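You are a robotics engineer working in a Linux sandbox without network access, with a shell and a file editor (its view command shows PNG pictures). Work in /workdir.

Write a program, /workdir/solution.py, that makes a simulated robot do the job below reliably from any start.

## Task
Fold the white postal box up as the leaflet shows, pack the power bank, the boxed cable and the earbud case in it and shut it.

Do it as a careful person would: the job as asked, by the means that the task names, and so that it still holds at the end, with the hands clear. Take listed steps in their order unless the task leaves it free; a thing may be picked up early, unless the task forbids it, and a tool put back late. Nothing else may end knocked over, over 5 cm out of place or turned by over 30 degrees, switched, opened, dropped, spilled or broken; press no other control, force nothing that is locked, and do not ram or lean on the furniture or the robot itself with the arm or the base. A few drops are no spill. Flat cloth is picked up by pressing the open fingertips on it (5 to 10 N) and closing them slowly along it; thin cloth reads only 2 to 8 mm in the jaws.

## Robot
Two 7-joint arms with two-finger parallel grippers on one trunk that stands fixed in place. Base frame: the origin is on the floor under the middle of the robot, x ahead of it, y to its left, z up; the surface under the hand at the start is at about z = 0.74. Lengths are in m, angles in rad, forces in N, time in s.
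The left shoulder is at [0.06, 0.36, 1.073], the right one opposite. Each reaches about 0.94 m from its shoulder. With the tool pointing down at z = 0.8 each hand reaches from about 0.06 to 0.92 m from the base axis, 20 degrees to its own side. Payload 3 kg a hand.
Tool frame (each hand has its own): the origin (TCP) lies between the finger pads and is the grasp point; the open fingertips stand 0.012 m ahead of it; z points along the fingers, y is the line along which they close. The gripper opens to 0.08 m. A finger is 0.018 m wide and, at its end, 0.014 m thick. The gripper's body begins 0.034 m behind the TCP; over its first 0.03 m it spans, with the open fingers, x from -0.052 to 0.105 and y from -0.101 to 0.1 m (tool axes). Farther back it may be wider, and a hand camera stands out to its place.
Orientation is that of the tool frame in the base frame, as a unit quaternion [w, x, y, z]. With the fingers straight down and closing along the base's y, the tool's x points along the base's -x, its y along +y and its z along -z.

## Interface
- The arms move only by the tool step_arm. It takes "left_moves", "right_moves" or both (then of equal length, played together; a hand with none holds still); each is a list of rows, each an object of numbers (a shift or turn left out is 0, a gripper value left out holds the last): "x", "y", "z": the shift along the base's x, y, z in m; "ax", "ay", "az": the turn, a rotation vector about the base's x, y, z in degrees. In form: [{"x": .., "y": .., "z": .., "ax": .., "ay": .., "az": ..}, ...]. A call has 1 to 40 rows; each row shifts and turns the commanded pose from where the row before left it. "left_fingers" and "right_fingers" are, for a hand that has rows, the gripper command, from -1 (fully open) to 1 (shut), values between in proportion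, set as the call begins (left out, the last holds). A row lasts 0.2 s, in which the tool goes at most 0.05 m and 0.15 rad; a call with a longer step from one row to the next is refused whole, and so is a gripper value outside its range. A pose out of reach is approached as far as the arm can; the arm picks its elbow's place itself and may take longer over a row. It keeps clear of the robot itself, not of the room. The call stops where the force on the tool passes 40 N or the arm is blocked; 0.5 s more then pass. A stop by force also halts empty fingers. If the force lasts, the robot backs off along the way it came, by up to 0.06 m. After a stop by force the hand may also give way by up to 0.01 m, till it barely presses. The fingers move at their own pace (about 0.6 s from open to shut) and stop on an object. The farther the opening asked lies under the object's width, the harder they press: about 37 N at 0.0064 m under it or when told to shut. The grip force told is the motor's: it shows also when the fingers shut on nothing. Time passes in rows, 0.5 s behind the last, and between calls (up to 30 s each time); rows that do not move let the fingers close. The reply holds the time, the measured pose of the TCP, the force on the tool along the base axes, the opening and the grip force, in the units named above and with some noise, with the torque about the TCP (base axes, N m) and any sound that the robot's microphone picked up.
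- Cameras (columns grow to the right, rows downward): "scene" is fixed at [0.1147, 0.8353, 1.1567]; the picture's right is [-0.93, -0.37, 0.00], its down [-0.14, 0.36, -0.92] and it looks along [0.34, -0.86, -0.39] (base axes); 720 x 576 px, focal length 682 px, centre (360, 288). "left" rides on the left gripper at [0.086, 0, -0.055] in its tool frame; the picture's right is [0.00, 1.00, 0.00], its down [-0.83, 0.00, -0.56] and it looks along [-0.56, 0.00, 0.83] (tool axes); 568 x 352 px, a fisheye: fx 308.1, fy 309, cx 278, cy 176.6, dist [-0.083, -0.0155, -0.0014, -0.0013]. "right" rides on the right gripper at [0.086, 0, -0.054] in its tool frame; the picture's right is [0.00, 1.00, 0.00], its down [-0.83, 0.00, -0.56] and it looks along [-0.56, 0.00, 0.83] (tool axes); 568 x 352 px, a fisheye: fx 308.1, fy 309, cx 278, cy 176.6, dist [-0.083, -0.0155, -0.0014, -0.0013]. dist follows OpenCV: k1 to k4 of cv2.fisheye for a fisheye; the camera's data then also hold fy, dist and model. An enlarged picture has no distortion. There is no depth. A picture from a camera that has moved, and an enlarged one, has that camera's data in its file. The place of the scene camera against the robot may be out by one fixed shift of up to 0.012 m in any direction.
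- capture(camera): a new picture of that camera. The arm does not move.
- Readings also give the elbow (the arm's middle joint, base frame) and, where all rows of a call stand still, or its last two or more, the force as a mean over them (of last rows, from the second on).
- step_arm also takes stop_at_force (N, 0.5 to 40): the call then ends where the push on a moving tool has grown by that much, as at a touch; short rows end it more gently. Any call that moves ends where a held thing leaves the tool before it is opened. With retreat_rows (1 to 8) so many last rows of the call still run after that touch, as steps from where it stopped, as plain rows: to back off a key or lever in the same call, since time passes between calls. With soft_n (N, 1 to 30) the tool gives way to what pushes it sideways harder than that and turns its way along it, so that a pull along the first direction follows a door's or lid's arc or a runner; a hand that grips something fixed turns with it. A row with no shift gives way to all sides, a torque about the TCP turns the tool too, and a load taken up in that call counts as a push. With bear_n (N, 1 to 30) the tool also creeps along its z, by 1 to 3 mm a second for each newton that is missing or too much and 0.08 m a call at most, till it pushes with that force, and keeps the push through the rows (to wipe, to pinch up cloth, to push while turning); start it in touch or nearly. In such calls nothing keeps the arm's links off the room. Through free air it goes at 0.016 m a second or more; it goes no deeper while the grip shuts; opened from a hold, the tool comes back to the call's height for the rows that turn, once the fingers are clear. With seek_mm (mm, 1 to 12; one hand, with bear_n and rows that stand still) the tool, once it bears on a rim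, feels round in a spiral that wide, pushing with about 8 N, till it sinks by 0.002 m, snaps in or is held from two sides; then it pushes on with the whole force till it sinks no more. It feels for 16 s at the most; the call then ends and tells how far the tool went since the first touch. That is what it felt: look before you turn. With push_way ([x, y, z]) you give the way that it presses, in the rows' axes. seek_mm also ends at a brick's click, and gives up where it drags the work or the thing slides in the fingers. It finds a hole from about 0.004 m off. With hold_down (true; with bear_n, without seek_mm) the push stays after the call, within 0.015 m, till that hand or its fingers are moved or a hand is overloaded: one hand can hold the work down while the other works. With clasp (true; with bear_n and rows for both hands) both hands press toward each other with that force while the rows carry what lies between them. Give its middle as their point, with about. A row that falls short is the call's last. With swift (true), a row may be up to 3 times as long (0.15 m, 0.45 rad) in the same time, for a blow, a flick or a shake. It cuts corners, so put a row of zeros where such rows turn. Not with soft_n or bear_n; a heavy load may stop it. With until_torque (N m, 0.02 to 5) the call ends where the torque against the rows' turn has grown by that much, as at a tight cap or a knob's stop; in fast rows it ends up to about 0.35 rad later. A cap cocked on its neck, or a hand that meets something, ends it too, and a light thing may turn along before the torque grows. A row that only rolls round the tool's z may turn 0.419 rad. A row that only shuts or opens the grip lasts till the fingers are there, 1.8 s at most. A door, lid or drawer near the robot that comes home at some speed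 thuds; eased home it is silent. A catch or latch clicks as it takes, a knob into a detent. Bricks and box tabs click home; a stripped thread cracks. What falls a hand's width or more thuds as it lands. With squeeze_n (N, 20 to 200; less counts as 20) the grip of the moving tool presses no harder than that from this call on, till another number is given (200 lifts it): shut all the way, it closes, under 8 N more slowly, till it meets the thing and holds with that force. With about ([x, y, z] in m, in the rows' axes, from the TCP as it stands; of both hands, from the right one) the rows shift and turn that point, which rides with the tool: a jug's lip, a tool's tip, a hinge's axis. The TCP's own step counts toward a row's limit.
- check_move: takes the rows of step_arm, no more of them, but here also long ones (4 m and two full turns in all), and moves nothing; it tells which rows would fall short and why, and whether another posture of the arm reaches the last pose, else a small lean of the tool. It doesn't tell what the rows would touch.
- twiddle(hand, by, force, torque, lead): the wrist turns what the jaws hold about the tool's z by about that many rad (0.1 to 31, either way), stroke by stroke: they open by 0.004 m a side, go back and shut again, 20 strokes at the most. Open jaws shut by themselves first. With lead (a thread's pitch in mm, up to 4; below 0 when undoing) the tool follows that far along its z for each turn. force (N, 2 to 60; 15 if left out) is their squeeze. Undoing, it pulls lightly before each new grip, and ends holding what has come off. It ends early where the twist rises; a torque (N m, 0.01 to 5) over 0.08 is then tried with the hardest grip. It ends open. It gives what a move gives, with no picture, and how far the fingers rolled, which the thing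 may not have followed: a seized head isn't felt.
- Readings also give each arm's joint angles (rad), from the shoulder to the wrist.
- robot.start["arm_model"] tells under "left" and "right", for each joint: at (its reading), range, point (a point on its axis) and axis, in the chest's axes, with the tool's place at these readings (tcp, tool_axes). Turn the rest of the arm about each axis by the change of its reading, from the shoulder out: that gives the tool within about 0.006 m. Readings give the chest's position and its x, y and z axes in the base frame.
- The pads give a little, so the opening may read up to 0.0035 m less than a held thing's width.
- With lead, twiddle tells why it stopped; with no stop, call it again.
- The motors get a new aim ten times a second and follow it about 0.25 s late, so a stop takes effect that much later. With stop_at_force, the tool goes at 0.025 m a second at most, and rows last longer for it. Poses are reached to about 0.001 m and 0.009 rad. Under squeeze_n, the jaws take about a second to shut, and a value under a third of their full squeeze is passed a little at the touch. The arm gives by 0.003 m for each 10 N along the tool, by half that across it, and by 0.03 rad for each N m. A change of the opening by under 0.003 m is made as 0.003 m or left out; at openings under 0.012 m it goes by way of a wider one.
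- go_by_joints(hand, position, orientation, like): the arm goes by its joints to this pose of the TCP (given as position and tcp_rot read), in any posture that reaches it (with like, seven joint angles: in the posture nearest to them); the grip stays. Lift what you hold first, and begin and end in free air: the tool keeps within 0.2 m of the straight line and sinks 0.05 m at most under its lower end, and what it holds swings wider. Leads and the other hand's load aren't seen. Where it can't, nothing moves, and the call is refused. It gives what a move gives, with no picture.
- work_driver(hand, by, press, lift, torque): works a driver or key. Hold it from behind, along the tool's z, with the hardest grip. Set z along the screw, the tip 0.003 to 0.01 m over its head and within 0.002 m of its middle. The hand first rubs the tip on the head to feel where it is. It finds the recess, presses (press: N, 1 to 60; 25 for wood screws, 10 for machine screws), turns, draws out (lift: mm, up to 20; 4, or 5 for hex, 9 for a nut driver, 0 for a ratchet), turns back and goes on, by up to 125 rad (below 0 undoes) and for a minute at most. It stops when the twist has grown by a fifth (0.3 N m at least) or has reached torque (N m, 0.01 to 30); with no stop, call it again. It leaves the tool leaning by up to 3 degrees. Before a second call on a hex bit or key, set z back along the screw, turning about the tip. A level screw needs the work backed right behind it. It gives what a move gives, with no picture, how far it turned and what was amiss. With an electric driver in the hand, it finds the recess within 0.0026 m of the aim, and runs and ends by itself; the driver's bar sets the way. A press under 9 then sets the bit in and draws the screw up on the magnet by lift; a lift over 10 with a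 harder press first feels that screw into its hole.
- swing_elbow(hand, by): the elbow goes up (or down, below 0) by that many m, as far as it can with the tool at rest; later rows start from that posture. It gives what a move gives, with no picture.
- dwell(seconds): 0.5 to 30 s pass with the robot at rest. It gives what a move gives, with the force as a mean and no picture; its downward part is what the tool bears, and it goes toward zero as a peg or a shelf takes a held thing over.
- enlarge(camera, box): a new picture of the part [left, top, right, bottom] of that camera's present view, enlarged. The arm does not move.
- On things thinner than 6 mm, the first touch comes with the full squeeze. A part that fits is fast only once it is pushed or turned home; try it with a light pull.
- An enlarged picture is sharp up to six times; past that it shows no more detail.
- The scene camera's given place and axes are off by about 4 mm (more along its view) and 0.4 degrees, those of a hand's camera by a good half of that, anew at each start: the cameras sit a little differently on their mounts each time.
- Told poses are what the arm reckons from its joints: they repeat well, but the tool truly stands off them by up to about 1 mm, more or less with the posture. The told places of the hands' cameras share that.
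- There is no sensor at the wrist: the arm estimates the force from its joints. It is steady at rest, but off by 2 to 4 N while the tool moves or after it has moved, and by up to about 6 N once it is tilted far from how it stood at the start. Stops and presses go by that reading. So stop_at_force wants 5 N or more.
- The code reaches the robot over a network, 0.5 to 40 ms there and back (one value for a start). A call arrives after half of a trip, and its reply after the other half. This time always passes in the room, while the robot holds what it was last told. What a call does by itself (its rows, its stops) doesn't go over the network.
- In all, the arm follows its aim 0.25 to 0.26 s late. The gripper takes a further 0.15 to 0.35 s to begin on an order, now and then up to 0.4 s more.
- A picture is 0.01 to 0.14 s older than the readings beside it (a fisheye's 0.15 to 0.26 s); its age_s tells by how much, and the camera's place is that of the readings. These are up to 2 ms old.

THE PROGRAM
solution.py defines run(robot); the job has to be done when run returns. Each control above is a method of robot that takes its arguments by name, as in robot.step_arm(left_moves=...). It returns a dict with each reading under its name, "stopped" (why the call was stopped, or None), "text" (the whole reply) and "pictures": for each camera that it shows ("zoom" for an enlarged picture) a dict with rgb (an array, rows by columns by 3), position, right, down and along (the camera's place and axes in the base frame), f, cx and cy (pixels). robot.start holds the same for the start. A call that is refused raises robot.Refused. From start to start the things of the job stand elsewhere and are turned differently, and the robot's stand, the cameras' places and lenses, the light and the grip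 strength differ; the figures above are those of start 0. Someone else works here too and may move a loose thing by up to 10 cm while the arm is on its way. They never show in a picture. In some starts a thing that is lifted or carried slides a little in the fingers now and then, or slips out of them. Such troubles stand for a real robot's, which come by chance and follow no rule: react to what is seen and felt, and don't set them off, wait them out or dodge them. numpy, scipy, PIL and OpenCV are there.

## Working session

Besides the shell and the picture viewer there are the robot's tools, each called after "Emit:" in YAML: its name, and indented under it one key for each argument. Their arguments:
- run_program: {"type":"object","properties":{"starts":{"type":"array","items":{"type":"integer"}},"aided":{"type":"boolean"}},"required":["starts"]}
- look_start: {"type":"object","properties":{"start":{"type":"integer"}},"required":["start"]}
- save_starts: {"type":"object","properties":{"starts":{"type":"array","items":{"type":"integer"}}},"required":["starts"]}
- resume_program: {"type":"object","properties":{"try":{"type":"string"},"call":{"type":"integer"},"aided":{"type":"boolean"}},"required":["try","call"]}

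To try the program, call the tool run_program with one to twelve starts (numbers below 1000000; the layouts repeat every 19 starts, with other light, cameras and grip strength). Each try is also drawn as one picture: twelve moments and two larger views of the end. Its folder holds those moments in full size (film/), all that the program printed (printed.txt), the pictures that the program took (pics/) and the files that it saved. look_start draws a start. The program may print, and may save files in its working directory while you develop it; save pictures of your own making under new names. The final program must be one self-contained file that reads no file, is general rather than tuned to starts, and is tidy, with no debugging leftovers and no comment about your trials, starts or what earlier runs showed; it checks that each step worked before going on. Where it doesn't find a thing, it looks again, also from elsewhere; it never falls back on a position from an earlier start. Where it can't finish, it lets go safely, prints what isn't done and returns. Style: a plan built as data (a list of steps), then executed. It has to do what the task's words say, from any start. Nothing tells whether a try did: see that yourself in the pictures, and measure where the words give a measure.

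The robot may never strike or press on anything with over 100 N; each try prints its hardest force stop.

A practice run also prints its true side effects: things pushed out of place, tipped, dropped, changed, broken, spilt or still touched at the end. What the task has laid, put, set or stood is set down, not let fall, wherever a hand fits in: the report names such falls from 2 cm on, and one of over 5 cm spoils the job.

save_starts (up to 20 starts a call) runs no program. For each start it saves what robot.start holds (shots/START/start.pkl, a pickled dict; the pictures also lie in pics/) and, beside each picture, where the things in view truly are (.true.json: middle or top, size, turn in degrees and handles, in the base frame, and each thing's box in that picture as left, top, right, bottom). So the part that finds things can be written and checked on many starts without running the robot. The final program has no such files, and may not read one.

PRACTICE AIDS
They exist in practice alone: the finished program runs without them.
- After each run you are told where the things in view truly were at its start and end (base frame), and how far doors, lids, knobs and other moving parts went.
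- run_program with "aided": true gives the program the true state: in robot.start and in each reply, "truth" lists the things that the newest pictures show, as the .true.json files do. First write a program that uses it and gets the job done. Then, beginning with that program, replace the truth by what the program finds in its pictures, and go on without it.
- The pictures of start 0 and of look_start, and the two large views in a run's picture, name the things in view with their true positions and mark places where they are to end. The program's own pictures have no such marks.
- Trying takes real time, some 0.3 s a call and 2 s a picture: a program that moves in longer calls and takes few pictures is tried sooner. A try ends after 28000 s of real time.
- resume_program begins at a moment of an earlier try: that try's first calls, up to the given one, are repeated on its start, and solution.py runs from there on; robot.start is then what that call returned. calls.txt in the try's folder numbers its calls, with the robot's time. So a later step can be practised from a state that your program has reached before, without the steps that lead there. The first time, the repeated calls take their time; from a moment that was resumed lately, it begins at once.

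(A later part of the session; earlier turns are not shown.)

```bash
cd /workdir && cat dev/eyes.py
```

```text
# ---------------------------------------------------------------- the things, in mm

HALF = 1.4          # half the card's thickness; the creases lie this high over the table
ITEMS = {"earbud case": (56, 44), "power bank": (98, 46), "boxed cable": (92, 44)}
ITEM_HEIGHT = 21
TINTS = {           # log(red / blue) and log(red / green), less those of the table
    "table": (0, 0), "card": (-0.44, -0.21),
    "earbud case": (-0.87, -0.06), "power bank": (0.3, 0.55), "boxed cable": (-1.1, -0.82),
}


def dotted(corners, gap=5):
    """Points all round a polygon, about `gap` apart."""
    ends = np.array(corners, float)
    return np.concatenate([a + (b - a) * t[:, None] for a, b in zip(ends, np.roll(ends, -1, 0))
                           for t in [np.linspace(0, 1, int(np.linalg.norm(b - a) / gap) + 1, endpoint=False)]])


def cut_blank():
    """For each panel: the panel it hangs on, a point of its crease, the way out from there, its rim."""
    panels = {}
    for name, parent, crease, half in (
            ("floor", None, 1, [(101.6, -76.6), (101.6, 76.6)]),
            ("front wall", "floor", -76.6, [(102, -121.6), (102, -76.6)]),
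            ("wall top", "front wall", -121.6, [(97, -128.5), (97, -121.6)]),
            ("inner wall", "wall top", -128.5, [(39, -172), (39, -175), (72, -175), (72, -172), (96, -172), (96, -128.5)]),
            ("back wall", "floor", 76.6, [(101, 76.6), (101, 121.6)]),
            ("lid", "back wall", 121.6, [(97, 121.6), (97, 264.6)]),
            ("lid flap", "lid", 264.6, [(92, 264.6), (81.5, 301.5)])):
        panels[name] = parent, (0, crease), (0, np.sign(crease)), dotted(half + [(-x, y) for x, y in half[::-1]])
    for side, word in SIDES.items():
        for name, parent, crease, corners in (
                ("side", "floor", (101.6, 0), [(101.6, -73.1), (146.5, -73.1), (146.5, 73.1), (101.6, 73.1)]),
                ("front ear", word + "side", (0, -73.1), [(104.5, -73.1), (104.5, -133), (136, -133), (145, -114), (145, -73.1)]),
                ("back ear", word + "side", (0, 73.1), [(104.5, 73.1), (145, 73.1), (145, 108), (136, 126), (104.5, 126)]),
                ("wing", "lid", (97, 0), [(97, 126), (108, 131), (120, 143), (134, 168), (134, 244), (97, 258)])):
            crease = np.multiply(crease, (side, 1))
            panels[word + name] = parent, crease, np.sign(crease), dotted(np.multiply(corners, (side, 1))[::side])
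    return panels


SIDES = {1: "far ", -1: "near "}
PANELS = cut_blank()
PLACE = {"x": 0.01, "y": 0.01, "yaw": 3}
MOUNTS = {hand: ["%s camera %d" % (hand, i) for i in range(6)] for hand in HANDS}


def placed(state):
    return Frame(state["x"], state["y"], state["yaw"])


def folded(state):
    """Each panel's rim and normal in the base frame, with the box placed and folded as `state` says."""
    box = placed(state)
    moves, faces = {None: (box.axes, 1000 * box.origin + [0, 0, HALF])}, {}
    for name, (parent, crease, out, rim) in PANELS.items():
        rot, shift = moves[parent]
        fold = cv2.Rodrigues(np.radians(state.get(name, 0)) * np.array([out[1], -out[0], 0.0]))[0]
        rot, shift = moves[name] = rot @ fold, shift + rot @ ((np.eye(3) - fold)[:, :2] @ crease)
        faces[name] = (rim @ rot[:, :2].T + shift) / 1000, rot[:, 2]
    return faces


def hanging_on(name):
    """The panel and all those that turn with it."""
    return [name] + [n for child, panel in PANELS.items() if panel[0] == name for n in hanging_on(child)]


# ---------------------------------------------------------------- seeing

Place = namedtuple("Place", "middle angle doubt")
CELL = 0.0025
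GRID = np.stack(np.meshgrid(np.arange(0.1, 1.1, CELL), np.arange(-0.9, 0.9, CELL), indexing="ij"), -1)


def sample(image, pixels):
    pixels = pixels.astype(np.float32)
    return cv2.remap(image, pixels[..., 0], pixels[..., 1], cv2.INTER_LINEAR)


def block(pose, *spans):
    """Points that fill a block, given by its spans in mm along the axes of a tool at `pose`."""
    return pose[0] + np.stack(np.meshgrid(*(np.linspace(*span, 7) for span in spans)), -1).reshape(-1, 3) @ pose[1].T / 1000


def cells(points):
    """Column and row in GRID of points of the base frame."""
    return np.round((np.asarray(points)[..., :2] - GRID[0, 0])[..., ::-1] / CELL).astype(np.int32)


class Picture:
    """A picture of a hand's camera, with its pixels sorted by their tint."""

    def __init__(self, hand, shot, state, hidden):
        """`hidden` lists clouds of points behind which nothing can be seen."""
        self.hand, self.shot = hand, shot
        rgb = shot["rgb"].astype(np.float32)
        self.blue = cv2.GaussianBlur(rgb[..., 2], (0, 0), 0.7)
        level = np.log(cv2.GaussianBlur(rgb, (0, 0), 0.9) + 4)
        tint, lit = level[..., :1] - level[..., :0:-1], level.max(-1) > np.log(32)
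        cover = np.zeros(lit.shape, np.uint8)
        for cloud in hidden:
            ahead = cloud[(cloud - shot["position"]) @ shot["along"] > 0.01]
            if len(ahead):
                cv2.fillConvexPoly(cover, cv2.convexHull(np.int32(self.project(state, ahead))), 1)
        lit &= cover == 0
        warm = lit & (tint[..., 0] > 0.36) & (np.abs(tint[..., 1] - 0.45 * tint[..., 0]) < 0.1)
        tint = tint - (np.median(tint[warm], 0) if warm.any() else (0.55, 0.25))
        off = np.array([np.hypot(tint[..., 0] - a, 1.5 * (tint[..., 1] - b)) for a, b in TINTS.values()])
        self.shows = {name: np.float32(lit & (off.argmin(0) == i) & (off[i] < (0.6 if name in ITEMS else 0.35))) for i, name in enumerate(TINTS)}

    def camera(self, state):
        """The camera's place and axes, corrected for how it sits on its mount."""
        axes = np.array([self.shot[key] for key in ("right", "down", "along")], float)
        error = np.array([state[key] for key in MOUNTS[self.hand]])
        return self.shot["position"] + error[:3] @ axes / 1000, cv2.Rodrigues(np.radians(error[3:]))[0] @ axes

    def project(self, state, points):
        (place, axes), shot = self.camera(state), self.shot
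        seen = (points - place) @ axes.T
        off = np.linalg.norm(seen[..., :2], axis=-1, keepdims=True) + 1e-9
        angle = np.arctan2(off, seen[..., 2:])
        near = np.minimum(angle, 1.15)
        radius = angle * np.polyval([*shot["dist"][::-1], 1], near ** 2)
        return seen[..., :2] / off * radius * (shot["f"], shot["fy"]) + (shot["cx"], shot["cy"])

    def from_above(self, state, name, height, grid=GRID):
        """Where on a level plane, `height` mm over the table, the picture shows that tint."""
        points = np.dstack([grid, np.full(grid.shape[:2], TABLE_Z + height / 1000)])
        return sample(self.shows[name], self.project(state, points)) > 0.5

    def rims(self, state, faces):
        """The rim, in pixels, of each panel's face toward the camera."""
        place = self.camera(state)[0]
        rims = [rim + np.sign((place - rim[0]) @ normal) * HALF / 1000 * normal for rim, normal in faces.values()]
        return np.split(self.project(state, np.concatenate(rims)), np.cumsum([len(rim) for rim in rims])[:-1])

    def outline(self, state):
        """All rim points, the way out of their panel, that panel's name, and which lie on the box's outline."""
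        rims = self.rims(state, folded(state))
        cover, ways = np.zeros(self.blue.shape, np.float32), []
        for rim in rims:
            cv2.fillPoly(cover, [np.int32(8 * rim)], 1, shift=3)
            way = (np.roll(rim, -1, 0) - np.roll(rim, 1, 0))[:, ::-1] * (1, -1) * np.sign(cv2.contourArea(np.float32(rim), True))
            ways.append(way / (np.linalg.norm(way, axis=1, keepdims=True) + 1e-9))
        points, ways, names = np.concatenate(rims), np.concatenate(ways), np.repeat(list(PANELS), list(map(len, rims)))
        return points, ways, names, sample(cover, points[:, None] + ways[:, None] * [[2.5], [6]]).max(1) < 0.2

    def edges(self, state, reach, panels):
        """For points on the outline: their numbers, the nearby edge from card to table, and the way out."""
        points, ways, names, outer = self.outline(state)
        along = np.arange(-reach - 3, reach + 3.1, 0.5)
        across = points[:, None] + ways[:, None] * along[:, None]
        card, table, blue = (sample(image, across) for image in (self.shows["card"], self.shows["table"], self.blue))
        drop = (blue[:, 5:-7] - blue[:, 7:-5]) * (card[:, :-12] > 0.5) * (table[:, 12:] > 0.5)
        best = (drop * (1 - 0.3 * np.abs(along[6:-6]) / reach)).argmax(1)
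        weight = np.maximum(drop, 0) ** 2 * (np.abs(np.arange(drop.shape[1]) - best[:, None]) <= 2)
        found = np.flatnonzero(outer & np.isin(names, panels) & (weight.max(1) > 25))
        offset = weight[found] @ along[6:-6] / weight[found].sum(1)
        return found, points[found] + ways[found] * offset[:, None], ways[found]

    def agreement(self, state, panels=tuple(PANELS)):
        """How many points of these panels lie on an edge of the card, and how many on the bare table."""
        points, ways, names, _ = self.outline(state)
        across = (points[:, None] + ways[:, None] * [[-5], [-2], [2]])[np.isin(names, panels)]
        card, table, blue = (sample(image, across) for image in (self.shows["card"], self.shows["table"], self.blue))
        step = np.clip(4 * np.abs(np.log((blue[:, 1] + 1) / (blue[:, 2] + 1))), 0, 1)
        return np.array([card[:, 1] @ (0.6 * table[:, 2] + 0.4 * step), table[:, 0] @ table[:, 1]])


def fitted(state, pictures, leeway, reaches=(8, 4, 2), panels=tuple(PANELS)):
    """The state that lays the box's outline best on the pictures; `leeway` tells how far each number may be off."""
    def changed(by):
        return {**state, **{key: state[key] + step * size for (key, size), step in zip(leeway.items(), by)}}

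    def misfit(by):
        trial = changed(by)
        faces = folded(trial)
        return np.concatenate([0.7 * by] + [((np.concatenate(picture.rims(trial, faces))[found] - edge) * way).sum(1)
                                            for picture, (found, edge, way) in zip(pictures, edges)])

    by = np.zeros(len(leeway))
    for reach in reaches:
        edges = [picture.edges(changed(by), reach, panels) for picture in pictures]
        by = least_squares(misfit, by, loss="cauchy", f_scale=reach / 3, max_nfev=8).x
    return changed(by)


def find_box(state, pictures, yaws):
    """The state with the box moved to where its footprint matches the pictures best."""
    table = np.any([picture.from_above(state, "table", 2) for picture in pictures], 0)
    card = np.any([picture.from_above(state, "card", 2) for picture in pictures], 0)
    seen, best = np.float32(np.where(table, -1, card))[::2, ::2], (-np.inf, state)
    for yaw in yaws:
        shape = np.zeros((140, 140), np.float32)
        for rim, _ in folded({**state, "x": 0, "y": 0, "yaw": yaw}).values():
            cv2.fillPoly(shape, [np.int32(np.round(rim[:, 1::-1] / (2 * CELL) + 70))], 1)
        template = 2 * shape - cv2.dilate(shape, np.ones((9, 9)))
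        scores = cv2.filter2D(seen, -1, template, borderType=cv2.BORDER_CONSTANT)
        if scores.max() > best[0]:
            x, y = GRID[::2, ::2][np.unravel_index(scores.argmax(), scores.shape)]
            best = scores.max(), {**state, "x": x, "y": y, "yaw": yaw}
    return best[1]


def find_item(state, picture, name, within, floor=0):
    """The item's middle and the direction of its length, or None if the picture doesn't show it whole.
    Its footprint is where the picture shows its tint both at its foot and at its top."""
    def largest_patch(grid, allowed):
        patch = np.uint8(picture.from_above(state, name, floor + 4, grid) & picture.from_above(state, name, floor + ITEM_HEIGHT - 2, grid) & allowed)
        _, labels, stats, _ = cv2.connectedComponentsWithStats(cv2.morphologyEx(patch, cv2.MORPH_CLOSE, np.ones((5, 5))))
        return grid[labels == 1 + stats[1:, 4].argmax()] if len(stats) > 1 else None

    rough = largest_patch(GRID, within)
    if rough is None:
        return None
    grid = rough.mean(0) + np.stack(np.meshgrid(*[np.arange(-0.08, 0.08, 0.0006)] * 2, indexing="ij"), -1)
    column, row = np.moveaxis(np.clip(cells(grid), 0, np.array(within.shape[::-1]) - 1), -1, 0)
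    patch = largest_patch(grid, within[row, column])
    if patch is None:
        return None
    middle, size, angle = cv2.minAreaRect(np.float32(1000 * patch))
    doubt = np.abs(np.sort(size)[::-1] + 1 - ITEMS[name]).max()
    return Place(np.array(middle) / 1000, (angle + 90 * (size[1] > size[0])) % 180, doubt) if doubt < 7 else None


def sticking_out(state, picture, name, pose):
    """How far the item in the jaws of a tool at `pose` reaches toward the camera, in mm."""
    along = np.arange(0, 85)
    line = (pose[0] + along[:, None] / 1000 * pose[1][:, 0])[None, :, :2]
    base = 1000 * (pose[0][2] - TABLE_Z) - TIP - 6
    inside = picture.from_above(state, name, base + 4, line) & picture.from_above(state, name, base + ITEM_HEIGHT - 2, line)
    return (along * inside).max()


def measured(state, pictures, moved):
    """The state brought up to date with the pictures; `moved` gives, for panels that were moved, the angles to try."""
    def best_angle(name, panels):
        return max(range(*moved[name], 2),
                   key=lambda a: sum(picture.agreement({**state, name: a}, panels) for picture in pictures) @ (1, -2))

    loose = {panel for name in moved for panel in hanging_on(name)}
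    state = fitted(state, pictures, PLACE, (20, 8, 3), [name for name in PANELS if name not in loose])
    for name in moved:
        beyond = {panel for other in moved if other in hanging_on(name)[1:] for panel in hanging_on(other)}
        state[name] = best_angle(name, [panel for panel in hanging_on(name) if panel not in beyond])
    return fitted(state, pictures, {**PLACE, **dict.fromkeys(moved, 4)}, (4, 2))
```

```bash
cd /workdir && sed -n 1,420p dev/fold.py
```

```text
# ---------------------------------------------------------------- the job

FINGER = 14                     # a fingertip's thickness
SAFE = 80                       # the fingertips travel at this height
FRONT = (45, 6.9, 43.5)         # front wall, wall top and inner wall
LOCKED = {"front wall": 89.5, "wall top": 82, "inner wall": 97,
          **{word + name: 90 for word in SIDES.values() for name in ("side", "front ear")}}
ANY_ANGLE = (0, 124)
BERTHS = {                      # where each item's middle is to lie, and how far behind that it is gripped
    "earbud case": (0, -27, 0), "power bank": (-49, 3, 18), "boxed cable": (49, 3, 18),
}
ROOM = Frame(0, 0, 0)
OWN_SIDE = dict(zip(HANDS, (1, -1)))
OTHER = dict(zip(HANDS, HANDS[::-1]))


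def chain(lengths, angles):
    """The end of a row of panels folded by `angles`: how far out, how high, and its slope."""
    slopes = np.cumsum(angles)
    return np.dot(lengths, cos(slopes)), np.dot(lengths, sin(slopes)), slopes[-1]


def patch(polygons, margin=0):
    """The cells of GRID within `margin` mm of these polygons."""
    free = np.ones(GRID.shape[:2], np.uint8)
    for polygon in polygons:
        cv2.fillPoly(free, [cells(polygon)], 0)
    return cv2.distanceTransform(free, cv2.DIST_L2, 5) * CELL * 1000 <= margin


def rectangle(frame, left, right, front, back):
    return frame.world([(left, front, 0), (right, front, 0), (right, back, 0), (left, back, 0)])


def footprint(state, margin):
    return patch([rim for rim, _ in folded(state).values()], margin)


def require(condition, complaint):
    if not condition:
        raise Failed(complaint)


class Flap:
    """A flap's place, and how the outer finger's pad meets its edge."""

    def __init__(self, box, hinge, out, yaw, aside, width=80):
        self.box, self.hinge, self.out = box, np.array(hinge), np.array(out)
        self.yaw, self.aside, self.width = yaw, aside, width
        self.outward = box.axes @ [*out, 0]

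    def pose(self, along, up, tilt=1.5):
        """The tool's pose with the pad's corner that far out from the hinge and that high."""
        camera = -np.array([cos(self.yaw), sin(self.yaw)])
        part = self.width / 2 * self.out + 8.5 * np.sign(self.aside) * camera
        return self.box.pose((*(self.hinge + along * self.out), up), self.yaw, self.aside * camera + tilt * self.out, part)

    def corner(self, pose):
        """How far out and how high the pad's corner is with the tool at `pose`."""
        place, rot = self.pose(0, 0)
        point = self.box.local(pose[0] + pose[1] @ rot.T @ (self.box.world((*self.hinge, 0)) - place))
        return (point[:2] - self.hinge) @ self.out, point[2]


class Job:
    def __init__(self, robot):
        self.robot, self.arms = robot, Arms(robot)
        self.state = dict.fromkeys([*PLACE, *PANELS, *MOUNTS["left"], *MOUNTS["right"]], 0.0)
        self.unsure = {}            # panels moved since the last look, and the angles that they may stand at
        self.items = {}             # where each item was last seen
        self.holds = {}             # where each hand holds the box down
        self.load = None            # the hand that carries an item, the item, and where it was taken
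        self.table = self.within = self.target = None
        self.attempt = 0

    @property
    def box(self):
        return placed(self.state)

    # ------------------------------------------------------------ getting about

    def go(self, hand, poses, **options):
        self.holds.pop(hand, None)
        self.arms.move({hand: poses}, **options)

    def insist(self, hand, pose, **options):
        """Goes on to the pose although the card, slipping between the fingers, ends the move early."""
        for _ in range(20):
            with suppress(Slipped):
                return self.go(hand, [pose], **options)
        raise Failed("the hand doesn't get on")

    def raised(self, pose, height):
        return np.array([*pose[0][:2], max(pose[0][2], TABLE_Z + (height + TIP) / 1000)]), pose[1]

    def rise(self, hand, height=SAFE, **options):
        pose = self.raised(self.arms.aim[hand], height)
        if pose[0][2] > self.arms.aim[hand][0][2] + 0.002:
            self.insist(hand, pose, **options)

    def in_lane(self, pose, y):
        """The same pose at travelling height in the lane at y, off the other hand."""
        x, _, z = self.box.local(pose[0])
        return self.raised((self.box.world((x, y, z)), pose[1]), SAFE)

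    def leave(self, hand, lane):
        self.rise(hand)
        self.go(hand, [self.in_lane(self.arms.aim[hand], lane)])

    def park(self, hand, y, yaw):
        """Takes the hand aside and gives its arm a fresh posture there, with the elbow out."""
        height = max(170, self.height("floor") + 45)
        self.rise(hand, height)
        self.go(hand, [(self.box.world((0, y, height + TIP)), self.arms.aim[hand][1])], jaws={hand: 80})
        self.arms.by_joints(hand, self.box.pose((0, y, height), yaw), 90 - abs(yaw))

    def freshen(self):
        for hand in HANDS:
            self.rise(hand, pace=15)
        self.park(self.box.lid_hand, 330, -90)
        self.park(self.box.front_hand, -125, 90)

    def press(self, hand, spot, yaw, lean, force, width=80):
        """Brings the fingertips down on the flat card, till they press straight down with that force."""
        def at(height):
            return self.box.pose((*spot, height), yaw, lean)

        self.rise(hand)
        self.go(hand, [at(SAFE)], jaws={hand: width})
        self.go(hand, [at(14)], pace=25)
        free = self.arms.force(hand) * [1, 1, 0]
        self.go(hand, [at(2 * HALF - 0.2 * force)], pace=4, rest=1)
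        for _ in range(3):
            lack = [0, 0, force] - (self.arms.force(hand) - free)
            if np.abs(lack).max() < 3:
                break
            place, rot = self.arms.aim[hand]
            self.go(hand, [(place - lack * [0.0003, 0.0003, 0.00025], rot)], pace=3, rest=1)

    def hold(self, hand, spot, yaw, lean, force, width=80):
        """One hand holds the box down there, and the other looks where the box lies then."""
        if self.holds.get(hand) != (spot, yaw, lean):
            self.stand_back(OTHER[hand])
            self.press(hand, spot, yaw, lean, force, width)
            self.look(OTHER[hand])
            off = self.arms.pose(hand)[0] - self.box.pose((*spot, 0), yaw, lean)[0]
            require(np.linalg.norm(off[:2]) < 0.008, "the box has moved")
            self.holds[hand] = spot, yaw, lean

    def let_go(self):
        """Sets down what is carried, and takes the hands off the box."""
        if self.load:
            hand, name, home = self.load
            if self.in_jaws(hand, name):
                with suppress(Failed):
                    self.put(hand, name, home, 56)
            self.load = None
        for hand in HANDS:
            self.arms.aim[hand] = self.arms.pose(hand)
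            if self.arms.opening(hand) > 3:
                self.insist(hand, self.arms.aim[hand], jaws={hand: min(self.arms.opening(hand) + 7, 80)}, squeeze_n=200)
            self.rise(hand, pace=15)

    # ------------------------------------------------------------ looking

    def picture(self, hand):
        own, other, jaw = self.arms.pose(hand), self.arms.pose(OTHER[hand]), self.arms.opening(hand) / 2
        hidden = [block(other, (-36, 36), (-104, 104), (-125, -32)), block(other, (-55, 55), (-55, 55), (-300, -50))]
        hidden += [block(own, (-11, 11), (max(jaw - 2, 30) * side, 66 * side), (-30, 13)) for side in SIDES]
        return Picture(hand, self.robot.capture(camera=hand)["pictures"][hand], self.state, hidden)

    def stand_back(self, hand):
        """Takes the hand to where it sees the box from its own end and is out of the other's way."""
        if hand == self.box.front_hand:
            view = self.box.pose((0, -125, 170), 90)
        elif self.state["lid flap"] < 45 or self.state["back wall"] > 20:
            view = self.box.pose((0, 330, 170), -90)
        else:
            view = self.box.pose((0, 220, 190), -90, (0, -15))
        place, rot = self.arms.aim[hand]
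        if np.linalg.norm(place - view[0]) > 0.01 or np.abs(rot - view[1]).max() > 0.05:
            self.go(hand, [self.raised((place, rot), SAFE), (view[0], rot), view], jaws={hand: 80}, rest=1)

    def believe(self, guess, pictures):
        """Measures where the box lies and how the panels stand that were moved, if the pictures bear that out."""
        state = measured(guess, pictures, self.unsure)
        on_edge, on_table = sum(picture.agreement(state) for picture in pictures) / len(pictures)
        require(on_edge > 50 and on_table < 60, "the box doesn't lie as expected")
        self.state, self.unsure = state, {}

    def look(self, hand):
        self.stand_back(hand)
        self.believe(self.state, [self.picture(hand)])

    def height(self, name):
        """How high the panel and what hangs on it reach over the flat card."""
        faces = folded(self.state)
        top = max(faces[panel][0][:, 2].max() for panel in hanging_on(name) if "ear" not in panel.split())
        return 1000 * (top - TABLE_Z) - HALF

    def overview(self):
        """Pictures of the whole table from high above; each attempt takes them from elsewhere."""
        pictures, y = [], 200 + 50 * (self.attempt % 3)
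        self.holds.clear()
        self.arms.move({hand: [self.raised(self.arms.aim[hand], 350)] for hand in HANDS}, jaws=dict.fromkeys(HANDS, 80))
        for x, lean in ((470, 0), (410, 22)):
            self.arms.move({hand: [ROOM.pose((x, y * side, 390), 0, (lean, 0))] for hand, side in OWN_SIDE.items()}, rest=1)
            pictures += map(self.picture, HANDS)
        return pictures

    def find_items(self, pictures):
        """Notes where the pictures show the items, and returns the names of those that they don't."""
        lost = []
        for name in ITEMS:
            places = [place for picture in pictures for place in [find_item(self.state, picture, name, self.within)] if place]
            if places:
                self.items[name] = min(places, key=lambda place: place.doubt)
            else:
                lost.append(name)
        return lost

    def survey(self):
        """Finds the blank, the table's free top and the items, and learns from the blank how the cameras sit."""
        pictures = self.overview()
        for hand, side in OWN_SIDE.items():
            self.arms.by_joints(hand, ROOM.pose((450, 200 * side, 230), -90 * side))
        self.arms.wait(0.5)
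        close_ups = list(map(self.picture, HANDS))
        state = fitted(find_box(self.state, pictures, range(-178, 180, 3)), pictures, PLACE)
        mounts = {key: 2.5 if i < 3 else 0.3 for hand in HANDS for i, key in enumerate(MOUNTS[hand])}
        self.believe(fitted(state, pictures + close_ups, {**PLACE, **mounts}, (6, 3, 2)), pictures + close_ups)

        bare = np.any([picture.from_above(self.state, "table", 0) for picture in pictures], 0) | footprint(self.state, 10)
        top = cv2.morphologyEx(np.uint8(binary_fill_holes(bare)), cv2.MORPH_OPEN, np.ones((100, 100)))
        require(top.any(), "the table isn't found")
        self.table = top > 0
        self.within = cv2.fillConvexPoly(np.zeros_like(top), cv2.convexHull(cv2.findNonZero(top)), 1) > 0
        lost = self.find_items(pictures + close_ups)
        require(not lost, "not found: " + ", ".join(lost))

    def take_stock(self):
        """After a mishap: lets go, finds the box and the items anew, and puts the box back where it is worked."""
        self.let_go()
        if not self.target:
            return
        self.freshen()
        pictures = self.overview()
        self.find_items(pictures)
        try:
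            self.believe(self.state, pictures)
        except Failed:
            self.believe(find_box(self.state, pictures, self.state["yaw"] + steps(-45, 45, 3)), pictures)
        self.freshen()
        self.believe(self.state, [self.picture(self.box.front_hand)])
        if self.state["back wall"] < 20 and self.astray() > 30:
            self.clear_the_way()
            self.square_up()

    # ------------------------------------------------------------ making room

    def outline_of(self, name):
        (length, width), item = ITEMS[name], self.items[name]
        return rectangle(Frame(*item.middle, item.angle), -length / 2, length / 2, -width / 2, width / 2)

    def on_the_way(self, share):
        """The state with the box dragged that share of the way to its target."""
        spin = (self.target["yaw"] - self.state["yaw"] + 180) % 360 - 180
        return {**self.state, "yaw": self.state["yaw"] + share * spin,
                **{key: self.state[key] + share * (self.target[key] - self.state[key]) for key in "xy"}}

    def astray(self):
        """How far the box's ends lie off their target; along the box it matters half as much."""
        ends = np.array([(0, -175, 0), (0, 300, 0)])
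        return np.abs((placed(self.target).local(self.box.world(ends)) - ends) * (1, 0.5, 0)).max()

    def make_room(self):
        """Picks a place for the blank with room for the hands all round, and clears it."""
        def cost(target):
            cramped = patch([rectangle(placed(target), -168, 202, -195, 320)]) & ~self.table
            return abs(target["x"] - 0.5) + CELL * cramped.sum() / 20

        mirror = self.box.mirror
        self.target = min(({"x": x, "y": -0.06 * mirror, "yaw": 90 - 90 * mirror} for x in np.arange(0.35, 0.72, 0.005)), key=cost)
        self.clear_the_way()

    def clear_the_way(self):
        """Sets aside the items that lie where the box is dragged and worked."""
        needed = patch([rectangle(placed(self.target), -195, 195, -225, 375)])
        for share in steps(0, 1, 0.2):
            needed |= footprint(self.on_the_way(share), 20)
        for name in sorted(ITEMS, key=lambda name: -abs(self.items[name].middle[1])):
            if (patch([self.outline_of(name)]) & needed).any() and not self.packed(name):
                taken = needed | ~self.table | patch([self.outline_of(other) for other in ITEMS if other != name], 15)
                room = cv2.distanceTransform(np.uint8(~taken), cv2.DIST_L2, 5) * CELL * 1000
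                spots = GRID[(room > ITEMS[name][0] / 2 + 20) & (GRID[..., 0] > 0.3) & (GRID[..., 0] < 0.72)]
                require(len(spots), "there is no room for the %s" % name)
                spot = spots[np.linalg.norm(spots - self.items[name].middle, axis=1).argmin()]
                hand = self.pick(name)
                self.put(hand, name, ROOM.pose((*1000 * spot, 0), 0), 30)
                self.withdraw(hand)

    def square_up(self):
        """Drags the box to its target, with two fingertips pressed on its lid."""
        hand, spot = self.box.lid_hand, (0, 150)
        self.freshen()
        self.look(OTHER[hand])
        for _ in range(4):
            if self.astray() < 7:
                return
            self.press(hand, spot, -90, (0, 0), 20)
            way = [placed(self.on_the_way(share)).pose((*spot, 0), -90) for share in np.linspace(0, 1, 9)]
            pressing = self.arms.aim[hand][0] - way[0][0]
            self.go(hand, [(place + pressing, rot) for place, rot in way], pace=8, spin=2)
            self.rise(hand, pace=20)
            self.state = self.on_the_way(1)
            self.stand_back(hand)
            self.stand_back(OTHER[hand])
            self.believe(self.state, list(map(self.picture, HANDS)))
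        raise Failed("the box doesn't follow the fingers")

    # ------------------------------------------------------------ handling the items

    def withdraw(self, hand):
        """Takes the hand up and to its own side, clear of the leaflet."""
        self.rise(hand, 170)
        place, rot = self.arms.aim[hand]
        self.go(hand, [(np.array([self.target["x"], 0.33 * OWN_SIDE[hand], place[2]]), rot)])

    def in_jaws(self, hand, name):
        return abs(self.arms.opening(hand) - ITEMS[name][1]) < 5

    def pick(self, name, offset=0):
        """Takes the item across its width, `offset` mm from its middle toward what is to be its back end."""
        hand = HANDS[int(self.items[name].middle[1] < 0)]
        side, blocked = OWN_SIDE[hand], self.within & ~self.table
        toward_camera = offset if hand == self.box.lid_hand else -offset

        def grasp(height, yaw):
            item = self.items[name]
            yaw += (item.angle - yaw + 90) % 180 - 90
            return ROOM.pose((*(1000 * item.middle - toward_camera * np.array([cos(yaw), sin(yaw)])), height), yaw)

        def awkward(yaw):
            place, rot = grasp(0, yaw)
            return abs(yaw * side + 45) + (patch([[place, place + 0.1 * rot[:, 0]]], 30) & blocked).sum()

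        self.withdraw(OTHER[hand])
        self.withdraw(hand)
        yaw = min((y for y in self.items[name].angle + np.array([-360, -180, 0, 180]) if -200 < y * side < 50), key=awkward)
        (x, _, _), (place, rot) = self.arms.aim[hand][0], grasp(170, yaw)
        self.arms.by_joints(hand, (self.arms.aim[hand][0], rot), 90 + yaw * side)
        self.go(hand, [(np.array([x, *place[1:]]), rot)], jaws={hand: 80}, squeeze_n=200)
        for height in (150, 60, 60, 60, 60):
            self.go(hand, [grasp(height, yaw)], rest=3)
            before, seen = self.items[name], find_item(self.state, self.picture(hand), name, self.within)
            require(seen, "the %s isn't where it was" % name)
            self.items[name] = seen
            if height < 100 and np.linalg.norm(seen.middle - before.middle) < 0.008:
                break
        self.go(hand, [grasp(6, yaw)], jaws={hand: ITEMS[name][1] + 22}, pace=5, stop_at_force=12)
        self.arms.grip(hand, 0, squeeze_n=20)
        self.arms.wait(0.5)
        require(self.in_jaws(hand, name), "the %s isn't in the jaws" % name)
        self.load = hand, name, grasp(0, yaw)
        return hand

    def put(self, hand, name, pose, clearance, offset=None):
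        """Carries the item, `clearance` mm over the table, and sets it down with the fingertips over `pose`.
        `offset` tells where along it the item has to be held for that."""
        def over(height):
            return pose[0] + [0, 0, (6 + height) / 1000], pose[1]

        length, width = ITEMS[name]
        place, rot = self.raised(self.arms.aim[hand], 6 + clearance)
        back = np.array([min(place[0], pose[0][0] + 0.06), *place[1:]])
        self.go(hand, [(place, rot), (back, rot), over(clearance)], pace=20, spin=7, rest=2)
        require(self.in_jaws(hand, name), "the %s has slipped out" % name)
        if offset is not None:
            expected = length / 2 - (offset if hand == self.box.lid_hand else -offset)
            reach = sticking_out(self.state, self.picture(hand), name, self.arms.pose(hand))
            require(abs(reach - expected) < 9, "the %s has slid by %.0f mm in the jaws" % (name, reach - expected))
        try:
            self.go(hand, [over(-2)], pace=5, stop_at_force=7)
        except Failed:
            require(self.arms.pose(hand)[0][2] < over(12)[0][2], "the %s doesn't reach the bottom" % name)
        self.load = None
        self.arms.grip(hand, width + 7, squeeze_n=200)
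        self.rise(hand, pace=20)
        self.go(hand, [self.raised(self.arms.aim[hand], 130)], jaws={hand: 80}, rest=2)
        require(name not in self.find_items([self.picture(hand)]), "the %s isn't where it was set down" % name)

    def packed(self, name):
        (x, y, _), item = BERTHS[name], self.items[name]
        off = self.box.local((*item.middle, 0))[:2] - (x, y)
        return abs(off[0]) < 9 and abs(off[1]) < 12 and abs(sin(item.angle - self.state["yaw"])) > cos(12)

    def pack(self, name):
        x, y, offset = BERTHS[name]
        if not self.packed(name):
            self.look(self.box.front_hand)
            hand = self.pick(name, offset)
            berth = self.box.pose((x, y + offset, 2 * HALF), 90 if hand == self.box.front_hand else -90)
            self.put(hand, name, berth, 56, offset)
            self.withdraw(hand)
        require(self.packed(name), "the %s isn't in its place" % name)

    # ------------------------------------------------------------ working a flap

    def meet_edge(self, hand, flap, length, push):
        """Feels for the table beside the flap's edge and slides the pad's corner lightly along it against that edge.
        Returns how far inside the edge the hand is then aimed, and the force that it felt in free air."""
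        self.go(hand, [flap.pose(length + 5, 8)], pace=20)
        free = self.arms.force(hand)
        self.go(hand, [flap.pose(length + 4, -2)], pace=3)
        table = np.clip(flap.corner(self.arms.pose(hand))[1], -0.5, 1.5)
        inset, level = 1.5, table - 1
        self.go(hand, [flap.pose(length + 4, level)])
        for round_ in range(12):
```

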